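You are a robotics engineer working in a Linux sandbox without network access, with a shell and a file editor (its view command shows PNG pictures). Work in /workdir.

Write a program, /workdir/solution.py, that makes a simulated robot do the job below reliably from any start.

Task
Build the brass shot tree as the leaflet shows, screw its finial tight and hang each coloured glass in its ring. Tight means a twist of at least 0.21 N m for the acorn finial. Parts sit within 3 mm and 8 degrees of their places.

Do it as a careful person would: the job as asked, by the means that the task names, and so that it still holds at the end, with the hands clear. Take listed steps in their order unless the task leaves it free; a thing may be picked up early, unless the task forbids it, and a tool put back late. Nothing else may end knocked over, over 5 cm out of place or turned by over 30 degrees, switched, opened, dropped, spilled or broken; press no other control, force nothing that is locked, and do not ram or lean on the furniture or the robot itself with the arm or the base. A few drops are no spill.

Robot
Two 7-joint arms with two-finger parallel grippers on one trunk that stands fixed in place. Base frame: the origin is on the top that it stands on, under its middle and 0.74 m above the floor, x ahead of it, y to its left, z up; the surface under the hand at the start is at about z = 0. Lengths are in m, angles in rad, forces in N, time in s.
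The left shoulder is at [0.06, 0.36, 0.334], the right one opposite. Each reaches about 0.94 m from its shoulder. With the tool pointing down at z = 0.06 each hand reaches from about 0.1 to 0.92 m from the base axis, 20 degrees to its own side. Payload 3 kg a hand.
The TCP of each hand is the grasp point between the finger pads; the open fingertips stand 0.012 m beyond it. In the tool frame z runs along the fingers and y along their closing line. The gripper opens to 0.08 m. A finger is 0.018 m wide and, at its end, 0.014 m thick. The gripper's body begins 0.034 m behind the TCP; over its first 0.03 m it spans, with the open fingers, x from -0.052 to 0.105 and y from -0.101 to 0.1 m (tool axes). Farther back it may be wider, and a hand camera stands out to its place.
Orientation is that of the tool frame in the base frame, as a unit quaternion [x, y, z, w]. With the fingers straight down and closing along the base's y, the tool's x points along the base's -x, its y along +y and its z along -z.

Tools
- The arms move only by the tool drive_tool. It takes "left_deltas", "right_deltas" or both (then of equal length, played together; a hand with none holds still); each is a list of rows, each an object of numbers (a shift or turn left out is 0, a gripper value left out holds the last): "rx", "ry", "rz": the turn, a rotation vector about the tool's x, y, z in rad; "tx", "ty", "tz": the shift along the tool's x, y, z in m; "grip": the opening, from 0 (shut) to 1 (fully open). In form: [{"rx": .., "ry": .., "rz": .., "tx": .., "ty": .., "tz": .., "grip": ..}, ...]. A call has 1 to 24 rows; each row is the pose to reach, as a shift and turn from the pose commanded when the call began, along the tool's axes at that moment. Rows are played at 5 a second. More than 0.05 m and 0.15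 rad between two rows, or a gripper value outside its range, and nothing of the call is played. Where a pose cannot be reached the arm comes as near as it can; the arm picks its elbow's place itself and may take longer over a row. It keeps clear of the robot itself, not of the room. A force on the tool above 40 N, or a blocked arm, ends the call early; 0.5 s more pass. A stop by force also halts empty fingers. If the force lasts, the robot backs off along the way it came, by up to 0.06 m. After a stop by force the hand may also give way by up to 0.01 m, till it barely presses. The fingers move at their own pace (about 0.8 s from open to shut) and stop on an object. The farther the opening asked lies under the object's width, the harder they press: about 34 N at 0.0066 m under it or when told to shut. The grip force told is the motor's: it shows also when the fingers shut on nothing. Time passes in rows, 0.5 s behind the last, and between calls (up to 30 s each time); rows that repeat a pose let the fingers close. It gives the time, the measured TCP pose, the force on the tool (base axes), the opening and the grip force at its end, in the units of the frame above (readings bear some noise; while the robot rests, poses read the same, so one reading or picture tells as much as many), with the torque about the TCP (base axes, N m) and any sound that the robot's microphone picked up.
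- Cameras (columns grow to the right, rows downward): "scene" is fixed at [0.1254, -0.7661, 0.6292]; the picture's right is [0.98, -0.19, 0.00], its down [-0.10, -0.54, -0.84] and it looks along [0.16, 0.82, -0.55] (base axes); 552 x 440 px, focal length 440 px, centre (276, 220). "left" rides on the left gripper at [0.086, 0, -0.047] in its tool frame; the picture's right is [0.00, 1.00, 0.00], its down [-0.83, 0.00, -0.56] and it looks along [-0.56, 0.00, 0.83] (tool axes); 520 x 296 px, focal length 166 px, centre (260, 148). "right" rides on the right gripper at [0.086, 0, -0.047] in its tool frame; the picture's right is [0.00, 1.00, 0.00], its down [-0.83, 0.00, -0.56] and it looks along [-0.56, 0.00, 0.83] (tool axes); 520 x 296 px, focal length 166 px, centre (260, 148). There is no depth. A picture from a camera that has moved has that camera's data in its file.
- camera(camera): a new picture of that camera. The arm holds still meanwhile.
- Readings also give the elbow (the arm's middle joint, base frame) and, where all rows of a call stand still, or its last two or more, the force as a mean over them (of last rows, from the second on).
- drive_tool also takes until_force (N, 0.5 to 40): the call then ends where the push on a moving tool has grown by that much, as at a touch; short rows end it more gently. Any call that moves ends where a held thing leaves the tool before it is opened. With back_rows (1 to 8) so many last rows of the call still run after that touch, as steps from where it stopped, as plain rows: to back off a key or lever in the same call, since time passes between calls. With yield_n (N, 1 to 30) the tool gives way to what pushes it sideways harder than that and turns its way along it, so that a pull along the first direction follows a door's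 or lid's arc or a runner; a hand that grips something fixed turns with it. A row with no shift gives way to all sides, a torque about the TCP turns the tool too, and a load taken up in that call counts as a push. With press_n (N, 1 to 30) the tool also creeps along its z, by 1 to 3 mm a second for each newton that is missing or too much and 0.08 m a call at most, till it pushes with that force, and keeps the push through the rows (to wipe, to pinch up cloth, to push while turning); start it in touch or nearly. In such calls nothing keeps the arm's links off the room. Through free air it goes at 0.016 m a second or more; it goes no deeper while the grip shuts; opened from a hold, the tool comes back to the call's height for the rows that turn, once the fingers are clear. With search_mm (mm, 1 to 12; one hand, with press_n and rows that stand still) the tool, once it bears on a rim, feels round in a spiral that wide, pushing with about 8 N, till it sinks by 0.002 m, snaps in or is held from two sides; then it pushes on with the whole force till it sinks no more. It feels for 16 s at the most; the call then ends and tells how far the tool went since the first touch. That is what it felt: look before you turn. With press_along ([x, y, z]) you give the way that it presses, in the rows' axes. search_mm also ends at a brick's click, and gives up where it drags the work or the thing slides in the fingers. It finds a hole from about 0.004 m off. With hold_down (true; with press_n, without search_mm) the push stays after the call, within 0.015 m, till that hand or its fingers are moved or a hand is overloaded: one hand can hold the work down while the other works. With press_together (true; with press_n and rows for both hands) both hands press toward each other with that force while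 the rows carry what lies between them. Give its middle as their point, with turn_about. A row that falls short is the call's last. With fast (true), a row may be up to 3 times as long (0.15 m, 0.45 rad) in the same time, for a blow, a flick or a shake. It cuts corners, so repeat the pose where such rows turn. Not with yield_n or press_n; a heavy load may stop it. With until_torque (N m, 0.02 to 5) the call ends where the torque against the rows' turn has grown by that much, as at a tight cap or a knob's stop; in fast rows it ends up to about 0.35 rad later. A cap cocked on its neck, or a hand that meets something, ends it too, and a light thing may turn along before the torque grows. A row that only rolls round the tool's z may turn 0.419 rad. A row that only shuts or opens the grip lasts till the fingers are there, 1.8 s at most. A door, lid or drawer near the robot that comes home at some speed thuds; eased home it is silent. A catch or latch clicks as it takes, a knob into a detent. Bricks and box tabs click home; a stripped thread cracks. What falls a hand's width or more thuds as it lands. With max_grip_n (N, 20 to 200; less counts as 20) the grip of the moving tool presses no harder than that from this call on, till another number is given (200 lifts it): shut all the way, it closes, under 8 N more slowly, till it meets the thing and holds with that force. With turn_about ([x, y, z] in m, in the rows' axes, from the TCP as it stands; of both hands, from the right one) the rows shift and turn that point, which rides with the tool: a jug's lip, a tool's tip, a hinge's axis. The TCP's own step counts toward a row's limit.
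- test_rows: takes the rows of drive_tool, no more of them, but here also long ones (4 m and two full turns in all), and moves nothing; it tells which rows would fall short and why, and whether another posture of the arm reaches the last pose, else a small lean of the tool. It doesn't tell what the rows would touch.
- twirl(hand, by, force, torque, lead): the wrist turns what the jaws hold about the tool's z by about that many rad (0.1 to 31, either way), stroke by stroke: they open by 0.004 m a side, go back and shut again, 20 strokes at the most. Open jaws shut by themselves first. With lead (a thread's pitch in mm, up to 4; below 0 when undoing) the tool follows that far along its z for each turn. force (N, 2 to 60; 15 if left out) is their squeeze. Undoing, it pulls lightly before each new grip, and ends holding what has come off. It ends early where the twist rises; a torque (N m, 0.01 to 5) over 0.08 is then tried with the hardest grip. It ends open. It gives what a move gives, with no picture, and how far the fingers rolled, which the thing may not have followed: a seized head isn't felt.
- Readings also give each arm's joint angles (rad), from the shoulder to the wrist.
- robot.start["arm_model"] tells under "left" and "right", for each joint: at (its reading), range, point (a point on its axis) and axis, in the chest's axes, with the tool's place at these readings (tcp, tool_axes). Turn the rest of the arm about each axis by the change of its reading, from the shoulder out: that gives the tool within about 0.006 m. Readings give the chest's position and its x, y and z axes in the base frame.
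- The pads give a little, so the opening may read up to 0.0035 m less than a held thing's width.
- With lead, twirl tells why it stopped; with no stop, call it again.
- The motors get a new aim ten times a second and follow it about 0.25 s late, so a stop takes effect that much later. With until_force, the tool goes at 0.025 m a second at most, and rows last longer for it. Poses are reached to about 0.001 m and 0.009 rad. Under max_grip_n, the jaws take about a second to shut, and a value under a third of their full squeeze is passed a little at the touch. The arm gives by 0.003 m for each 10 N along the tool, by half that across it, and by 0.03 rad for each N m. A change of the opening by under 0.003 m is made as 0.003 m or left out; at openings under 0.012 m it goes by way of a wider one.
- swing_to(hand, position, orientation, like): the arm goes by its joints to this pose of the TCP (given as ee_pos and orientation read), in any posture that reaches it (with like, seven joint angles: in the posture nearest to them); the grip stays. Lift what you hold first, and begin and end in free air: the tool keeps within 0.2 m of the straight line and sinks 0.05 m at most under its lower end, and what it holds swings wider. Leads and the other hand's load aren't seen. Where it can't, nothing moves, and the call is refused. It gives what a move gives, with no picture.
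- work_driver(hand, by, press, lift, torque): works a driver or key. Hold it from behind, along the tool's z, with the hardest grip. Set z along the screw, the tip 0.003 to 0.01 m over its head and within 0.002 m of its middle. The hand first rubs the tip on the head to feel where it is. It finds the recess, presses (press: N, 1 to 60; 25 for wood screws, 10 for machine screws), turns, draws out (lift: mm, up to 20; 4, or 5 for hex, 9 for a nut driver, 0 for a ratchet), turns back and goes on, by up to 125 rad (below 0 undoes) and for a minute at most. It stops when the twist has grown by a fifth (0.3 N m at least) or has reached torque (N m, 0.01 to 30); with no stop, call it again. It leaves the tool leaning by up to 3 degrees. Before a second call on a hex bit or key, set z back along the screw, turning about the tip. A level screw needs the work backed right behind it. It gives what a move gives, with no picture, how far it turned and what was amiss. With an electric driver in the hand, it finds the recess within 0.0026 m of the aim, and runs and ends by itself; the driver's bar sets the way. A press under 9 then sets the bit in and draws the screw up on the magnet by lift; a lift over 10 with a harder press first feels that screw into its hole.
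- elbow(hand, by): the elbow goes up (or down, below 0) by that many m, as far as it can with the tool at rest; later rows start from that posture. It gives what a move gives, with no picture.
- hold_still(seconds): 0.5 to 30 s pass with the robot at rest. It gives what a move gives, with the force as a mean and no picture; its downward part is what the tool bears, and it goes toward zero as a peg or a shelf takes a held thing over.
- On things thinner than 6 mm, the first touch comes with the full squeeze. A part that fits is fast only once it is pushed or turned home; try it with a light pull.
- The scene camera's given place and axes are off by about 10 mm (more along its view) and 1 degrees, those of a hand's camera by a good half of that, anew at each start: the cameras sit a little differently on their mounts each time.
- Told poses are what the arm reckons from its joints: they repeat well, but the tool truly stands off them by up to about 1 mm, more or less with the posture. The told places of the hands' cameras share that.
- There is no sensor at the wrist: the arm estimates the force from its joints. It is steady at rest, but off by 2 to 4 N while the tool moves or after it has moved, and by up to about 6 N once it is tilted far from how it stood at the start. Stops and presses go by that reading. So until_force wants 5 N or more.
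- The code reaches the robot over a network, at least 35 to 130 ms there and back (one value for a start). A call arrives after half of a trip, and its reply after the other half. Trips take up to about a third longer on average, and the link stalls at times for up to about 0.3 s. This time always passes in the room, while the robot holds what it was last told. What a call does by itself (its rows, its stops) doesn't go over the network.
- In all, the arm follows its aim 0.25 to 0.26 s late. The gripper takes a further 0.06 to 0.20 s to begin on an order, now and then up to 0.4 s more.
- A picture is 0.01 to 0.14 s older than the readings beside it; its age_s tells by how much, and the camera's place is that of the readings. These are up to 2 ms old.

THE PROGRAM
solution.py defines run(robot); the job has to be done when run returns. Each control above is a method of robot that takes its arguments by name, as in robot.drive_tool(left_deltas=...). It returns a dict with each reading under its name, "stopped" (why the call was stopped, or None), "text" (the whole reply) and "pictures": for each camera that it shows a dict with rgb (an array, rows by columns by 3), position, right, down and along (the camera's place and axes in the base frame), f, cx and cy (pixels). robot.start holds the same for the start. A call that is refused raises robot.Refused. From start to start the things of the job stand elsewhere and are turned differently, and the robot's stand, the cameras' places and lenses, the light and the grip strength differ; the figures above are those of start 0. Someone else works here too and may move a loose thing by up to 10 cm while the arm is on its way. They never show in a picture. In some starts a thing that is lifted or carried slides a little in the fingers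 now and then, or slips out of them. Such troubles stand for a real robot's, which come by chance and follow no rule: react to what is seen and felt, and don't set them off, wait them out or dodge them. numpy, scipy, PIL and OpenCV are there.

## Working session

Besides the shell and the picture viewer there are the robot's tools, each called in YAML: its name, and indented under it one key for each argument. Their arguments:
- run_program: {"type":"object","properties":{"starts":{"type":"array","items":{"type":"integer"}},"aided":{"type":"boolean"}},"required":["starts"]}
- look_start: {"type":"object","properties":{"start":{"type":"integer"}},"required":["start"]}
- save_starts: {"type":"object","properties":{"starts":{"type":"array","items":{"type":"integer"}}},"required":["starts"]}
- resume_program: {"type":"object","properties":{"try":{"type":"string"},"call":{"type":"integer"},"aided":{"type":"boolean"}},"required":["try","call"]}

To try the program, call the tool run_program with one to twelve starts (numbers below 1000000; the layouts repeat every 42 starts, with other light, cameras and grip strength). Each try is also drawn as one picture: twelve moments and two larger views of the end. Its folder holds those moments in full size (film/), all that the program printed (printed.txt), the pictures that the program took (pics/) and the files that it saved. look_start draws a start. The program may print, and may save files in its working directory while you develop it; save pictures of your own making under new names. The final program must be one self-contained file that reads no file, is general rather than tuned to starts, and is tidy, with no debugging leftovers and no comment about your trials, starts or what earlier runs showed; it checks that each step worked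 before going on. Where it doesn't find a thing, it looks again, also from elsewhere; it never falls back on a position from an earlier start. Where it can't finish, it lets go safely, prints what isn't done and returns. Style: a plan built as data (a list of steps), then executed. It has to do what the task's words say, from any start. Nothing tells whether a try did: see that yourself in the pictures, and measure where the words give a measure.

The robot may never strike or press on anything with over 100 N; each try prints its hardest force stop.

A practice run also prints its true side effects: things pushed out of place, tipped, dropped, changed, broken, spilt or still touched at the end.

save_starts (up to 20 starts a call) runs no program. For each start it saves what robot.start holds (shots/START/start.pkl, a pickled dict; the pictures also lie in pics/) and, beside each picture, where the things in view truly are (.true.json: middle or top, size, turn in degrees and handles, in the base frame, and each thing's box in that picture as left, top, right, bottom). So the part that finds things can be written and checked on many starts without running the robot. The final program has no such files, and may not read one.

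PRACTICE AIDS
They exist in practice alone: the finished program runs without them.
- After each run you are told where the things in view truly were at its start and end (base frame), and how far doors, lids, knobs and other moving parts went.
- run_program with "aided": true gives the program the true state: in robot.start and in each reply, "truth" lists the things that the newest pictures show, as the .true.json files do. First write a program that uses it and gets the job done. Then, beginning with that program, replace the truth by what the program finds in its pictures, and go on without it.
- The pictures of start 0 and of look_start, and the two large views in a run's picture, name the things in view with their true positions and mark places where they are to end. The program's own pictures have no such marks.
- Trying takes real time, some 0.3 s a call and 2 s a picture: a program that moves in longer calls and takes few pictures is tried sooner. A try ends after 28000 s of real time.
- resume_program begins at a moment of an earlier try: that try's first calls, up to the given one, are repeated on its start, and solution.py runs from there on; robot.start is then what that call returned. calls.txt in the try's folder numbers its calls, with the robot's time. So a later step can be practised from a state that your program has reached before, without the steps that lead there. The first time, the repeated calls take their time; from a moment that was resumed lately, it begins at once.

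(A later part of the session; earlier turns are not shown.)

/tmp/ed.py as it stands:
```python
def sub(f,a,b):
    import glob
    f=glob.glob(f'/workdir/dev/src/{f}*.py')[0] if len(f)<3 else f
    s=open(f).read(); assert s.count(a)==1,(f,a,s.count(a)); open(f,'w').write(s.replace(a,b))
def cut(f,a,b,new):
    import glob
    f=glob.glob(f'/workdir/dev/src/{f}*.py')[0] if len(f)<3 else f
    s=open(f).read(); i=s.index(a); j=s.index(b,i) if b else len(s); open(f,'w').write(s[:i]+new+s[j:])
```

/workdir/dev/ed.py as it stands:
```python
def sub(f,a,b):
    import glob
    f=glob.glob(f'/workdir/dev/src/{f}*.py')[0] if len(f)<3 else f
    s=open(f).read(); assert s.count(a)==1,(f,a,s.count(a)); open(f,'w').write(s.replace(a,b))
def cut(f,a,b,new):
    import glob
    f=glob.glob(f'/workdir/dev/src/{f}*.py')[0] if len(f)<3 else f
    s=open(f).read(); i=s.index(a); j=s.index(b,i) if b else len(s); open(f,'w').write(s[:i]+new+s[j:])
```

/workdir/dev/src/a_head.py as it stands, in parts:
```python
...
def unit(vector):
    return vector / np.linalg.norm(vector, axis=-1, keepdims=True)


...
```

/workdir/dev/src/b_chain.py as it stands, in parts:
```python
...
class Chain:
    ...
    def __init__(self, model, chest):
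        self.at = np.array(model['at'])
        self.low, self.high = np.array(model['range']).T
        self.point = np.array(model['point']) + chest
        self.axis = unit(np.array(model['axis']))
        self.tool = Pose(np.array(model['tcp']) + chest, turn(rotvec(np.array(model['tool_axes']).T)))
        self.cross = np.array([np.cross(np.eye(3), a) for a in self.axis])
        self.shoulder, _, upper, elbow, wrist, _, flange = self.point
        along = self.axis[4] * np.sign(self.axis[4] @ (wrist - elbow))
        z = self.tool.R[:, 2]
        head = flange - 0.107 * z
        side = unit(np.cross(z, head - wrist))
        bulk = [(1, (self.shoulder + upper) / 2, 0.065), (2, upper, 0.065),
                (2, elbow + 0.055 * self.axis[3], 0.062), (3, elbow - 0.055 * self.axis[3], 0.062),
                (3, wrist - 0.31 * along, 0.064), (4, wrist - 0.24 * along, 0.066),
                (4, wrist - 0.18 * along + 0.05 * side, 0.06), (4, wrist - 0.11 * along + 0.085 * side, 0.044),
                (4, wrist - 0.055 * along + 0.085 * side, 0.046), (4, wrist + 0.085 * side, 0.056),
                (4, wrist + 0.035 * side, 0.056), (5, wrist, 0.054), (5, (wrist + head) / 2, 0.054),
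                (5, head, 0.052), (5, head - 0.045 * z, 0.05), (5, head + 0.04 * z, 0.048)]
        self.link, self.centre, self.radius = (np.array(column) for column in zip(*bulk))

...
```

View /workdir/v/a.png

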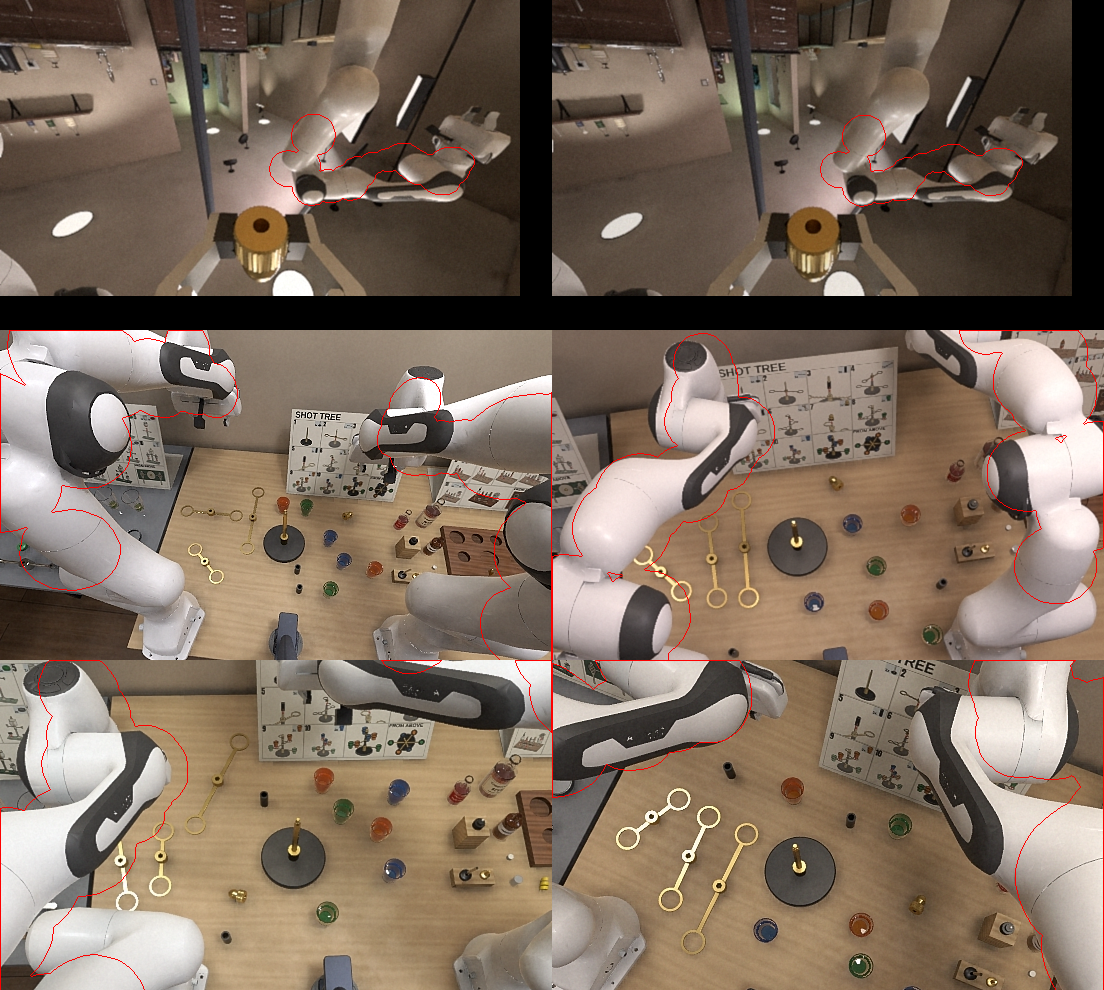

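```bash
cd /workdir/dev; python - <<'EOF'
from ed import *
sub('b',"""        side = unit(np.cross(z, head - wrist))
""","""        side = unit(np.cross(z, head - wrist)) * np.sign(self.shoulder[1])    # the arms mirror each other
""")
EOF
python /tmp/t8.py >/dev/null
```

```text
(no output)
```

View /workdir/v/a.png

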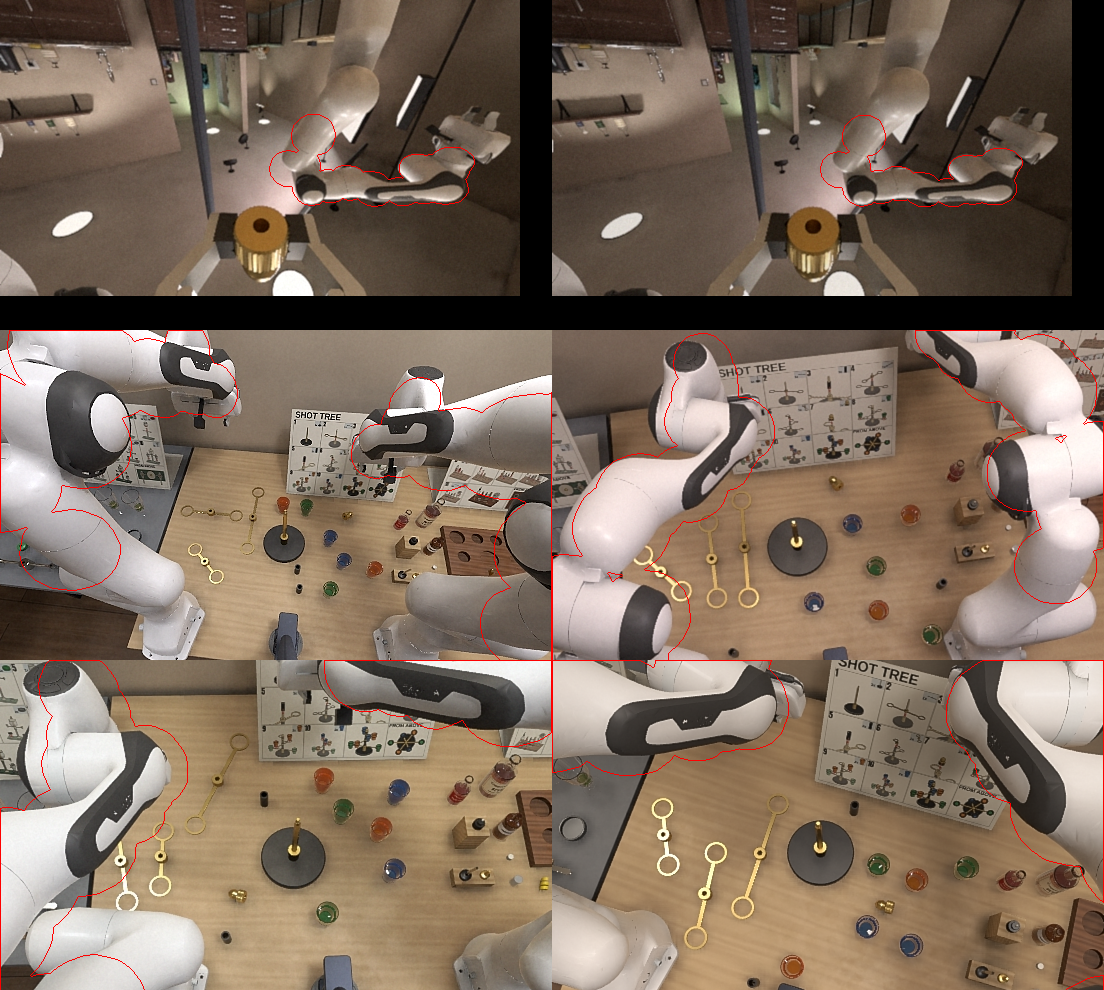

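```bash
cd /workdir/dev && wc -l src/*.py && cat src/a_head.py src/b_chain.py src/c_things.py src/d_plan.py
```

```text
  100 src/a_head.py
   81 src/b_chain.py
  122 src/c_things.py
  185 src/d_plan.py
  134 src/e_hand.py
  106 src/f1_edges.py
  105 src/f2_view.py
   84 src/f3_fit.py
  184 src/f4_find.py
   87 src/g_grasp.py
  119 src/h_bench.py
  200 src/i_eyes.py
  359 src/j_job.py
 1866 total
"""Builds the brass shot tree, tightens its finial and hangs the six glasses."""
from contextlib import suppress
from dataclasses import dataclass, field, replace
from functools import cached_property, lru_cache
from itertools import compress, islice, product

import cv2
import numpy as np
from scipy import ndimage
from scipy.optimize import least_squares
from scipy.spatial import cKDTree
from scipy.spatial.transform import Rotation

HANDS = ('left', 'right')
UP = np.array([0., 0., 1.])
rad = np.radians


class Trouble(Exception):
    """A step did not go as planned."""


class FellShort(Trouble):
    """An arm could not reach a pose."""


class Refusal(Trouble):
    """The robot would not carry out a call."""


# ------------------------------------------------------------------ geometry

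def turn(vector):
    return Rotation.from_rotvec(vector).as_matrix()


def rotvec(matrix):
    return Rotation.from_matrix(matrix).as_rotvec()


def heading(angle):
    return np.stack([np.cos(angle), np.sin(angle), 0. * angle], -1)


def bearing(vector):
    return np.arctan2(vector[..., 1], vector[..., 0])


def unit(vector):
    return vector / np.linalg.norm(vector, axis=-1, keepdims=True)


def wrap(angle, period=2 * np.pi):
    return (angle + period / 2) % period - period / 2


def at_height(point, z):
    return np.array([point[0], point[1], z])


def apart(a, b):
    """Level distance between points."""
    return np.linalg.norm((np.asarray(a)[..., :2] - np.asarray(b)[..., :2]), axis=-1)


def tool_axes(yaw, tilt=0.):
    """Fingers down, swung by tilt about their closing line; over 0 the camera is underneath."""
    c, s, ct, st = np.cos(yaw), np.sin(yaw), np.cos(tilt), np.sin(tilt)
    return np.array([[-c * ct, -s, c * st], [-s * ct, c, s * st], [-st, 0., -ct]])


@dataclass
class Pose:
    p: np.ndarray
    R: np.ndarray = field(default_factory=lambda: np.eye(3))

    def __matmul__(self, other):
        return Pose(self.p + self.R @ other.p, self.R @ other.R)

    def inverse(self):
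        return Pose(-self.R.T @ self.p, self.R.T)

    def carry(self, points):
        return points @ self.R.T + self.p

    def local(self, points):
        return (points - self.p) @ self.R

    def shifted(self, by):
        return Pose(self.p + by, self.R)

    def at_height(self, z):
        return Pose(at_height(self.p, z), self.R)

    def toward(self, other, step, angle):
        """Poses on the straight way to another one, that one included."""
        swing = rotvec(self.R.T @ other.R)
        n = int(max(np.linalg.norm(other.p - self.p) / step, np.linalg.norm(swing) / angle)) + 1
        return [Pose(self.p + (other.p - self.p) * k / n, self.R @ turn(swing * k / n))
                for k in range(1, n + 1)]


# ---------------------------------------------------------------- kinematics

class Chain:
    """One arm's kinematics and bulk, for many postures at once."""

    REST = np.array([0., -0.2, 0., 2.2, 0., 1.2, -0.7])
    WEIGHT = np.array([0.2, 0.3, 0.6, 0.3, 0.4, 0.3, 0.08])

    def __init__(self, model, chest):
        self.at = np.array(model['at'])
        self.low, self.high = np.array(model['range']).T
        self.point = np.array(model['point']) + chest
        self.axis = unit(np.array(model['axis']))
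        self.tool = Pose(np.array(model['tcp']) + chest, turn(rotvec(np.array(model['tool_axes']).T)))
        self.cross = np.array([np.cross(np.eye(3), a) for a in self.axis])
        self.shoulder, _, upper, elbow, wrist, _, flange = self.point
        along = self.axis[4] * np.sign(self.axis[4] @ (wrist - elbow))
        z = self.tool.R[:, 2]
        head = flange - 0.107 * z
        side = unit(np.cross(z, head - wrist)) * np.sign(self.shoulder[1])    # the arms mirror each other
        bulk = [(1, (self.shoulder + upper) / 2, 0.065), (2, upper, 0.065),
                (2, elbow + 0.055 * self.axis[3], 0.062), (3, elbow - 0.055 * self.axis[3], 0.062),
                (3, wrist - 0.31 * along, 0.064), (4, wrist - 0.24 * along, 0.066),
                (4, wrist - 0.18 * along + 0.05 * side, 0.06), (4, wrist - 0.11 * along + 0.085 * side, 0.044),
                (4, wrist - 0.055 * along + 0.085 * side, 0.046), (4, wrist + 0.085 * side, 0.056),
                (4, wrist + 0.035 * side, 0.056), (5, wrist, 0.054), (5, (wrist + head) / 2, 0.054),
                (5, head, 0.052), (5, head - 0.045 * z, 0.05), (5, head + 0.04 * z, 0.048)]
        self.link, self.centre, self.radius = (np.array(column) for column in zip(*bulk))

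    def links(self, q):
        R, t, frames = np.eye(3), np.zeros((len(q), 3)), []
        for angle, K, point in zip((q - self.at).T[:, :, None, None], self.cross, self.point):
            turned = R @ (np.eye(3) + np.sin(angle) * K + (1 - np.cos(angle)) * (K @ K))
            R, t = turned, t + (R - turned) @ point
            frames.append((R, t))
        return tuple(np.stack(column, 1) for column in zip(*frames))

    def forward(self, q):
        """TCP, tool axes and Jacobian."""
        R, t = self.links(q)
        tcp = R[:, 6] @ self.tool.p + t[:, 6]
        axis = np.einsum('njab,jb->nja', R, self.axis)
        point = np.einsum('njab,jb->nja', R, self.point) + t
        jacobian = np.concatenate([np.cross(axis, tcp[:, None] - point), axis], 2)
        return tcp, R[:, 6] @ self.tool.R, jacobian.transpose(0, 2, 1)

    def balls(self, q):
        R, t = self.links(q)
        return np.einsum('njab,jb->nja', R[:, self.link], self.centre) + t[:, self.link]

    def follow(self, q, p, R, rounds=3, damping=1e-4):
        """Moves the joints as little as possible toward poses; tells which were reached."""
        for k in range(rounds + 1):
            tcp, axes, J = self.forward(q)
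            error = np.concatenate([p - tcp, rotvec(R @ axes.transpose(0, 2, 1))], 1)
            if k < rounds:
                Jt = J.transpose(0, 2, 1)
                step = (Jt @ np.linalg.solve(J @ Jt + damping * np.eye(6), error[..., None]))[..., 0]
                step /= np.maximum(1, np.abs(step).max(1, keepdims=True) / 0.5)
                q = np.clip(q + step, self.low, self.high)
        return q, np.abs(error).max(1) < 2e-3

    def seeds(self, p, R):
        """Eight postures for each pose from which to solve."""
        azimuth = bearing(p - self.shoulder)
        sense = self.axis[0, 2]
        roll = sense * wrap(azimuth - bearing(R[:, :, 1]) + np.pi / 2)
        q = np.tile(self.REST, (len(p), 8, 1))
        q[:, :, 2] = [0, 0, 0.5, -0.5, 1., -1., 0.3, -0.3]
        q[:, :, 4] = [0, 0, 0, 0, 0, 0, 1.3, -1.3]
        q[:, :, 0] = sense * azimuth[:, None] - 0.9 * q[:, :, 2]
        q[:, :, 6] = self.REST[6] + wrap(roll - self.REST[6])[:, None]
        q[:, 1, 6] = 2 * self.REST[6] - q[:, 1, 6]
        return np.clip(q, self.low + 0.1, self.high - 0.1)

    def strain(self, q):
        """How awkward postures are."""
        margin = np.minimum(q - self.low, self.high - q).min(-1)
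        return (q - self.REST) ** 2 @ self.WEIGHT + 40 * np.maximum(0.22 - margin, 0) + 99 * (margin < 0.04)


# -------------------------------------------------------------------- things

REACH = {'long arm': 0.1265, 'medium arm': 0.0975, 'short arm': 0.0685}    # hub to a ring's middle
COLOURS = ('green glass', 'orange glass', 'blue glass')
RING_OUT, RING_IN, BAR_HALF, PLATE = 0.0246, 0.0198, 0.004, 0.004
DISC_RADIUS, DISC_TOP, COLLAR_TOP, HEX_TOP, STUD_FOOT, STUD_TOP = 0.075, 0.014, 0.058, 0.1985, 0.2025, 0.216
HEX_CORNER, STUD_RADIUS = 0.0063, 0.0035
GLASS_STEP = 0.029                                                          # its foot hangs so far under a ring's top
PROFILES = {                                                                # (radius, height) of what is round
    'hub': [(0.0139, 0.), (0.0137, 0.0178)],
    'sleeve': [(0.0098, 0.), (0.0098, 0.046)],
    'glass': [(0.0156, 0.0005), (0.0182, 0.028), (0.022, 0.0325), (0.0237, 0.058)],
    'finial': [(0.0138, 0.), (0.0139, 0.016), (0.008, 0.019), (0.0105, 0.024), (0.011, 0.028),
               (0.0095, 0.034), (0.006, 0.039), (0.001, 0.041)],
    'stand': [(DISC_RADIUS, 0.), (DISC_RADIUS, DISC_TOP), (0.013, DISC_TOP + 1e-4), (0.013, COLLAR_TOP),
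              (0.0055, COLLAR_TOP + 1e-4), (0.0055, HEX_TOP), (STUD_RADIUS, STUD_FOOT), (STUD_RADIUS, STUD_TOP)]}
LYING_TILT = {'finial': rad(102), 'sleeve': rad(90), 'glass': rad(86)}      # of the axis, on the table


def circle(radius, z=0., x=0., step=0.008):
    n = max(6, int(2 * np.pi * radius / step))
    return radius * heading(np.arange(n) * 2 * np.pi / n) + [x, 0., z]


def segment(a, b, step=0.008):
    return np.linspace(a, b, int(np.linalg.norm(np.subtract(b, a)) / step) + 2)


def padded(points, radius):
    """Points as balls: rows of x, y, z and radius."""
    return np.column_stack([points, np.full(len(points), radius)])


@dataclass(eq=False)
class Thing:
    """Its frame lies in the middle of its underside, z along its axis, x along an arm's bar."""
    kind: str
    pose: Pose
    placed: bool = False           # part of the tree
    lost: bool = False             # last seen at its pose, but no longer there

    @property
    def shape(self):
        return 'hub' if self.kind in REACH else 'glass' if self.kind in COLOURS else self.kind

    @property
    def profile(self):
        return np.array(PROFILES[self.shape])

    @property
    def height(self):
        return self.profile[-1, 1]

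    @property
    def middle(self):
        return self.pose.p + self.pose.R[:, 2] * self.height / 2

    @property
    def yaw(self):
        return bearing(self.pose.R[:, 0])

    @property
    def upright(self):
        return bool(self.pose.R[2, 2] > 0.9)

    @property
    def loose(self):
        return not self.placed and not self.lost

    def radius_at(self, z):
        return np.interp(z, self.profile[:, 1], self.profile[:, 0])

    @property
    def skin(self):
        return skin_of(self.kind)

    def balls(self):
        return padded(self.pose.carry(self.skin), 0.001)


@lru_cache(None)
def skin_of(kind):
    """Points all over a thing, in its own frame."""
    thing = Thing(kind, None)
    levels = np.linspace(0, thing.height, int(thing.height / 0.012) + 2)
    points = [circle(thing.radius_at(z), z, step=0.01) for z in levels]
    if kind in REACH:
        reach = REACH[kind]
        points += [circle(RING_OUT, PLATE / 2, side * reach) for side in (1, -1)]
        points += [segment([RING_OUT - reach, y, PLATE / 2], [reach - RING_OUT, y, PLATE / 2], 0.012)
                   for y in (BAR_HALF, -BAR_HALF)]
    if kind == 'stand':
        points += [circle(r, DISC_TOP, step=0.012) for r in (0.035, 0.055, DISC_RADIUS)]
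    return np.concatenate(points)


def standing(point, yaw=0., z=0.):
    return Pose(at_height(point, z), turn(UP * yaw))


def lying(thing, point, direction):
    """A round thing on its side with its middle over a point and its top toward a bearing."""
    radius, z = thing.profile.T
    R = turn(UP * direction) @ turn([0, LYING_TILT[thing.shape], 0])
    foot = at_height(point, 0.) - R[:, 2] * thing.height / 2
    return Pose(at_height(foot, (radius * abs(R[2, 0]) - z * R[2, 2]).max()), R)


def trunk_balls(shoulders):
    """The robot's own fixed parts: the pole with its foot and plate, and the arms' feet."""
    parts = [padded(segment([0., 0., 0.1], [-0.19, 0., 0.9], 0.02), 0.024),
             padded(np.array([[0., 0., 0.], [0., 0., 0.025], [0., 0., 0.05]]), 0.056)]
    parts += [padded(segment([-0.11, y, 0.083], [0.066, y, 0.083], 0.014), 0.017) for y in (-0.016, 0., 0.016)]
    for shoulder in shoulders:
        parts += [padded(segment(at_height(shoulder, 0.), at_height(shoulder, 0.1), 0.04), 0.085),
                  padded(segment(at_height(shoulder, 0.15), at_height(shoulder, 0.25), 0.04), 0.072),
                  padded(shoulder[None], 0.155)]
        parts += [padded(np.array([at_height(shoulder, 0.02) + [x, y, 0.] for x in (-0.1, -0.05, 0.)]), 0.065)
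                  for y in (-0.04, 0.04)]
    return np.concatenate(parts)


# ------------------------------------------------------- clearance and reach

SAFE_Z = 0.35          # the TCP swings at this height, over all that stands about
TIGHT, ROOMY = 0.005, 0.025
HAND_BOXES = [         # tool frame, lowest and highest corner
    [(-0.024, -0.104, -0.06), (0.024, 0.104, -0.034)], [(-0.033, -0.104, -0.12), (0.033, 0.104, -0.06)],
    [(-0.053, -0.022, -0.09), (0., 0.022, -0.043)], [(0.07, -0.018, -0.085), (0.107, 0.018, -0.045)],
    [(0., -0.012, -0.11), (0.09, 0.012, -0.07)], [(-0.045, -0.045, -0.17), (0.045, 0.045, -0.1)],
    [(0., 0., -0.15), (0.075, 0.08, -0.105)]]


def hand_boxes(gap):
    """With no gap given, the fingers are left out."""
    if gap is None:
        return np.array(HAND_BOXES, np.float32)
    fingers = [[(-0.009, -gap / 2 - 0.015, -0.012), (0.009, gap / 2 + 0.015, 0.012)],
               [(-0.011, -gap / 2 - 0.027, -0.034), (0.011, gap / 2 + 0.027, -0.008)]]
    return np.array(fingers + HAND_BOXES, np.float32)


@dataclass
class Space:
    """What a hand has to keep clear of: balls, the table and the wall ahead."""
    balls: np.ndarray
    wall: float

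    def around(self, points, distance):
        low, high = points.min(0) - distance, points.max(0) + distance
        centre, radius = self.balls[:, :3], self.balls[:, 3:]
        return self.balls[((centre + radius > low) & (centre - radius < high)).all(1)].astype(np.float32)

    def hand_room(self, p, R, gap):
        """Clearance of the hand in each pose; the fingertips may come down to the table."""
        boxes = hand_boxes(gap)
        corners = np.array([c for box in boxes[1:] for c in product(*box.T)]) @ R.transpose(0, 2, 1) + p[:, None]
        room = np.minimum(corners[..., 2].min(1), self.wall - corners[..., 0].max(1)).clip(None, ROOMY)
        balls = self.around(p - 0.07 * R[:, :, 2], 0.16)
        for start in range(0, len(p) if len(balls) else 0, 256):
            chunk = slice(start, start + 256)
            local = ((balls[:, :3] - p[chunk, None]) @ R[chunk]).astype(np.float32)
            margin = balls[:, 3:] + ROOMY
            pose, ball = np.nonzero(((local + margin > boxes[:, 0].min(0)) & (local - margin < boxes[:, 1].max(0))).all(2))
            near = local[pose, ball][:, None]
            outside = np.maximum(np.maximum(boxes[:, 0] - near, near - boxes[:, 1]), 0)
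            np.minimum.at(room, pose + start, np.sqrt((outside ** 2).sum(2).min(1)) - balls[ball, 3])
        return room

    def load_room(self, p, R, load):
        """Clearance of a held thing, given as points in the tool frame."""
        points = load @ R.transpose(0, 2, 1) + p[:, None]
        balls = self.around(points.reshape(-1, 3), ROOMY)
        room = np.full(len(p), ROOMY)
        for radius in np.unique(balls[:, 3]):
            distance = cKDTree(balls[balls[:, 3] == radius, :3]).query(points, distance_upper_bound=radius + ROOMY)[0]
            room = np.minimum(room, distance.min(1) - radius)
        return room

    def arm_room(self, chain, q):
        centre, radius = chain.balls(q)[:, 1:], chain.radius[1:]
        room = np.minimum(centre[..., 2] - radius, self.wall - centre[..., 0] - radius).min(1).clip(None, ROOMY)
        for size in np.unique(self.balls[:, 3]):
            tree = cKDTree(self.balls[self.balls[:, 3] == size, :3])
            distance = tree.query(centre, distance_upper_bound=size + radius.max() + ROOMY)[0]
            room = np.minimum(room, (distance - radius).min(1) - size)
        return room


@dataclass
class Way:
    """A hand's way between the swinging height and a goal, given from the goal outward."""
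    goal: Pose
    cost: float = 0.
    gap: float = 0.08              # between the fingers
    out: tuple = ()                # corners on the way out, as shifts from the goal
    drift: float = 0.              # how far ahead it goes as it rises to the swinging height
    load: np.ndarray = None        # points of a held thing, in the tool frame
    note: object = None
    hand: object = None
    posture: np.ndarray = None     # at the entry

    def corners(self):
        poses = [self.goal] + [self.goal.shifted(shift) for shift in self.out]
        top = max(SAFE_Z, poses[-1].p[2] + 0.01)
        over = poses[-1].at_height(min(top, poses[-1].p[2] + 0.07))
        return poses + [over, over.at_height(top).shifted([self.drift, 0., 0.])]

    def samples(self, n=12):
        corners = np.array([pose.p for pose in self.corners()])
        length = np.r_[0, np.cumsum(np.linalg.norm(np.diff(corners, axis=0), axis=1))]
        return np.stack([np.interp(np.linspace(0, 1, n) ** 1.4 * length[-1], length, c) for c in corners.T], 1)


def crowding(room):
    return np.where(room < TIGHT, np.inf, 12 * (1 - room / ROOMY) ** 2)


def clear_ways(ways, space):
    """Those ways on which the hand touches nothing, with the cost of a tight squeeze added."""
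    clear = []
    for gap in {way.gap for way in ways}:
        alike = [way for way in ways if way.gap == gap]
        room = space.hand_room(np.array([w.goal.p for w in alike]), np.array([w.goal.R for w in alike]), gap)
        for way in compress(alike, room >= TIGHT):
            p = way.samples()
            cost = crowding(space.hand_room(p, np.tile(way.goal.R, (len(p), 1, 1)), gap).min())
            clear += [replace(way, cost=way.cost + cost)] if cost < np.inf else []
    return clear


def reachable_ways(ways, hand, space):
    """Those ways that the arm can follow, each with its best posture and the cost of that added."""
    if not ways:
        return []
    chain = hand.chain
    p, R = np.array([way.samples() for way in ways]), np.array([way.goal.R for way in ways])
    q = chain.seeds(p[:, 0], R).reshape(-1, 7)
    index = np.repeat(np.arange(len(ways)), len(q) // len(ways))
    cost, doubt = np.zeros(len(q)), np.zeros(len(ways))
    for snag in hand.snags:
        near = np.linalg.norm(p - snag.p, axis=2).min(1) < 0.05
        doubt += 30 * near * (np.linalg.norm(rotvec(R @ snag.R.T), axis=1) < rad(25))
    for k in range(p.shape[1]):
        q, reached = chain.follow(q, p[index, k], R[index], *((3, 1e-4) if k else (22, 2e-3)))
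        cost = np.maximum(cost, chain.strain(q) + crowding(space.arm_room(chain, q) - 0.004))
        keep = reached & (cost < 60)
        q, index, cost = q[keep], index[keep], cost[keep]
        if not len(q):
            return []
    cost += doubt[index]
    best = [np.where(index == i, cost, np.inf).argmin() for i in np.unique(index)]
    return [replace(ways[index[k]], cost=ways[index[k]].cost + cost[k], hand=hand, posture=q[k]) for k in best]


def load_fits(way, space):
    """Whether a held thing keeps clear of all that it doesn't already lie against at the goal."""
    if way.load is None or not len(way.load):
        return True
    p = way.samples(60)
    against = cKDTree(way.goal.carry(way.load)).query(space.balls[:, :3])[0] < space.balls[:, 3] + 0.007
    rest = Space(space.balls[~against], space.wall)
    return rest.load_room(p, np.repeat(way.goal.R[None], len(p), 0), way.load).min() > 0.004


def best_ways(ways, hands, space, batch=48):
    """Yields the ways that work, roughly the cheapest first."""
    ways = sorted(ways, key=lambda way: way.cost)
    found = []
    for start in range(0, len(ways), batch):
        clear = clear_ways(ways[start:start + batch], space)
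        for hand in hands:
            found += reachable_ways(clear, hand, space)
        found.sort(key=lambda way: way.cost)
        bound = ways[start + batch].cost + 3 if start + batch < len(ways) else np.inf
        while found and found[0].cost <= bound:
            way = found.pop(0)
            if load_fits(way, space):
                yield way


def joint_path(postures, step):
    """Postures on the straight ways between some, the first left out."""
    return np.concatenate([np.linspace(a, b, int(np.abs(b - a)[:6].max() / step + abs(b - a)[6] / step / 3) + 2)[1:]
                           for a, b in zip(postures, postures[1:])])


def routes(hand, goal, space):
    """Yields lists of postures over which an arm swings clear of everything, the shorter first."""
    chain, start = hand.chain, hand.read('joint angles')

    def room(q):
        p, R, _ = chain.forward(q)
        free = np.minimum(space.hand_room(p, R, hand.gap), space.arm_room(chain, q))
        if hand.thing:
            free = np.minimum(free, space.load_room(p, R, hand.grip.carry(hand.thing.skin)) - 0.002)
        return free.min()

    needed = min(0.02, room(np.array([start, goal])) - 0.002)
    scatter = np.random.default_rng(0).normal(size=(240, 7)) * np.linspace(0.1, 0.7, 240)[:, None]
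    vias = np.clip((start + goal) / 2 + scatter * [1, 1, 1, 1, 1, 1, 2], chain.low + 0.15, chain.high - 0.15)
    options = [[start, goal]] + [[start, via, goal] for via in vias[chain.forward(vias)[0][:, 2] > SAFE_Z]]
    for postures in options:
        if room(np.array(postures)) >= needed and room(joint_path(postures, 0.06)) >= needed:
            yield joint_path(postures, 1.3)
```

```bash
cd /workdir/dev && cat src/e_hand.py
```

```text
# --------------------------------------------------------------------- hands

class Hand:
    """One arm: its readings and its moves, in the base frame."""

    def __init__(self, robot, name, readings):
        self.robot, self.name, self.readings = robot, name, readings
        self.chain = Chain(readings['arm_model'][name], np.array(readings['chest position']))
        self.mount = Pose(np.zeros(3))  # how its camera sits off its told place
        self.table_colour = None       # as its camera shows it
        self.thing = None              # what it holds
        self.grip = None               # and the pose of that in the tool frame
        self.first_grip = None         # and that pose as it was taken
        self.rest = None               # and the pose in which it was found
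        self.trail = []                # the corners by which it has come in under something
        self.snags = []                # poses at which it fell short or met something

    def read(self, what):
        return np.array(self.readings[f'{self.name}_{what}'])

    @property
    def pose(self):
        return Pose(self.read('ee_pos'), Rotation.from_quat(self.read('orientation')).as_matrix())

    @property
    def gap(self):
        return float(self.read('finger_gap'))

    def call(self, control, **arguments):
        try:
            reply = getattr(self.robot, control)(**arguments)
        except self.robot.Refused as refusal:
            raise Refusal(f'{control} was refused: {refusal}') from None
        self.readings.update(reply)
        if self.thing:
            thing, thing.pose = self.thing, self.pose @ self.grip
            if self.gap < 0.012 or 'left the tool' in (reply.get('stopped') or ''):
                self.thing, thing.lost = None, True
                raise Trouble(f'the {thing.kind} slipped out of the {self.name} hand')
        return reply

    def rows(self, poses, gap=None):
        rows = []
        for pose in poses:
            delta = self.pose.inverse() @ pose
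            rows.append(dict(zip(('tx', 'ty', 'tz', 'rx', 'ry', 'rz'), map(float, (*delta.p, *rotvec(delta.R))))))
            if gap is not None:
                rows[-1]['grip'] = float(gap / 0.08)
        return {self.name + '_deltas': rows}

    def drive(self, *goals, step=0.035, gap=None, rest=0, **options):
        """Goes straight through the goals; tells whether nothing stopped it."""
        poses = [self.pose]
        for goal in goals:
            poses += poses[-1].toward(goal, step, 0.12)
        poses = poses[1:] + poses[-1:] * rest
        for start in range(0, len(poses), 24):
            reply = self.call('drive_tool', **self.rows(poses[start:start + 24], gap), **options)
            if reply['stopped']:
                return False
            if np.linalg.norm(self.pose.p - poses[start:start + 24][-1].p) > 0.008:
                self.snags.append(self.pose)
                raise FellShort(f'the {self.name} arm fell short')
        return True

    def move(self, *goals, **options):
        if not self.drive(*goals, **options):
            self.snags.append(self.pose)
            raise Trouble(f'the {self.name} hand met something')

    def feel(self, goal, step=0.004):
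        """Goes slowly till the goal or a touch that lasts; tells how far short it ended."""
        for force in (6., 7., 8., 8.):
            before = self.pose.p
            if self.drive(goal, step=step, until_force=force):
                break
            if force > 6 and np.linalg.norm(self.pose.p - before) < 0.002:
                break
        return np.linalg.norm(self.pose.p - goal.p)

    def settle(self, goal):
        """Takes out what is left of a move's error."""
        for _ in range(2):
            error = self.pose.inverse() @ goal
            if np.linalg.norm(error.p) > 0.0004 or np.linalg.norm(rotvec(error.R)) > 0.01:
                self.move(goal)

    def jaws(self, gap):
        self.call('drive_tool', **self.rows([self.pose], gap))

    def release(self):
        thing, self.thing = self.thing, None
        self.jaws(opening(thing, self.grip))

    def rise(self):
        """Goes up by the way on which it came, as near to the swinging height as it gets."""
        while self.trail:
            self.move(self.trail.pop())
        if self.pose.p[2] < SAFE_Z - 0.01:
            with suppress(FellShort):
                self.move(self.pose.at_height(SAFE_Z))

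    def swing(self, pose, posture):
        """Tells whether the arm got there."""
        try:
            reply = self.call('swing_to', hand=self.name, position=pose.p.tolist(), like=posture.tolist(),
                              orientation=Rotation.from_matrix(pose.R).as_quat().tolist())
        except Refusal:
            return False
        if reply['stopped']:
            raise Trouble(f'the {self.name} arm was stopped in its swing: {reply["stopped"]}')
        return np.linalg.norm(self.pose.p - pose.p) < 0.01

    def travel(self, pose, posture, space):
        """Swings to a pose; where a route is refused, it takes another."""
        for attempt in range(6):
            route = next(islice(routes(self, posture, space), attempt, None), None)
            if route is None:
                break
            poses = [*map(Pose, *self.chain.forward(route)[:2])][:-1] + [pose]
            if all(map(self.swing, poses, route)):
                return
        raise Trouble(f'the {self.name} arm found no way to swing')

    def balls(self):
        """The room that the arm and hand take as they stand."""
        arm = np.column_stack([self.chain.balls(self.read('joint angles')[None])[0], self.chain.radius])
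        hand = [(0., y, z) for y in np.linspace(-0.08, 0.08, 5) for z in (-0.06, -0.095)]
        hand += [(0.088, 0., -0.065), (-0.025, 0., -0.065), (0., 0., -0.14), (0.04, 0.045, -0.13)]
        fingers = [(0., side * (self.gap / 2 + y), z) for side in (1, -1) for y, z in ((0.007, 0.), (0.013, -0.02))]
        return np.concatenate([arm, padded(self.pose.carry(np.array(hand)), 0.045),
                               padded(self.pose.carry(np.array(fingers)), 0.017)])
```

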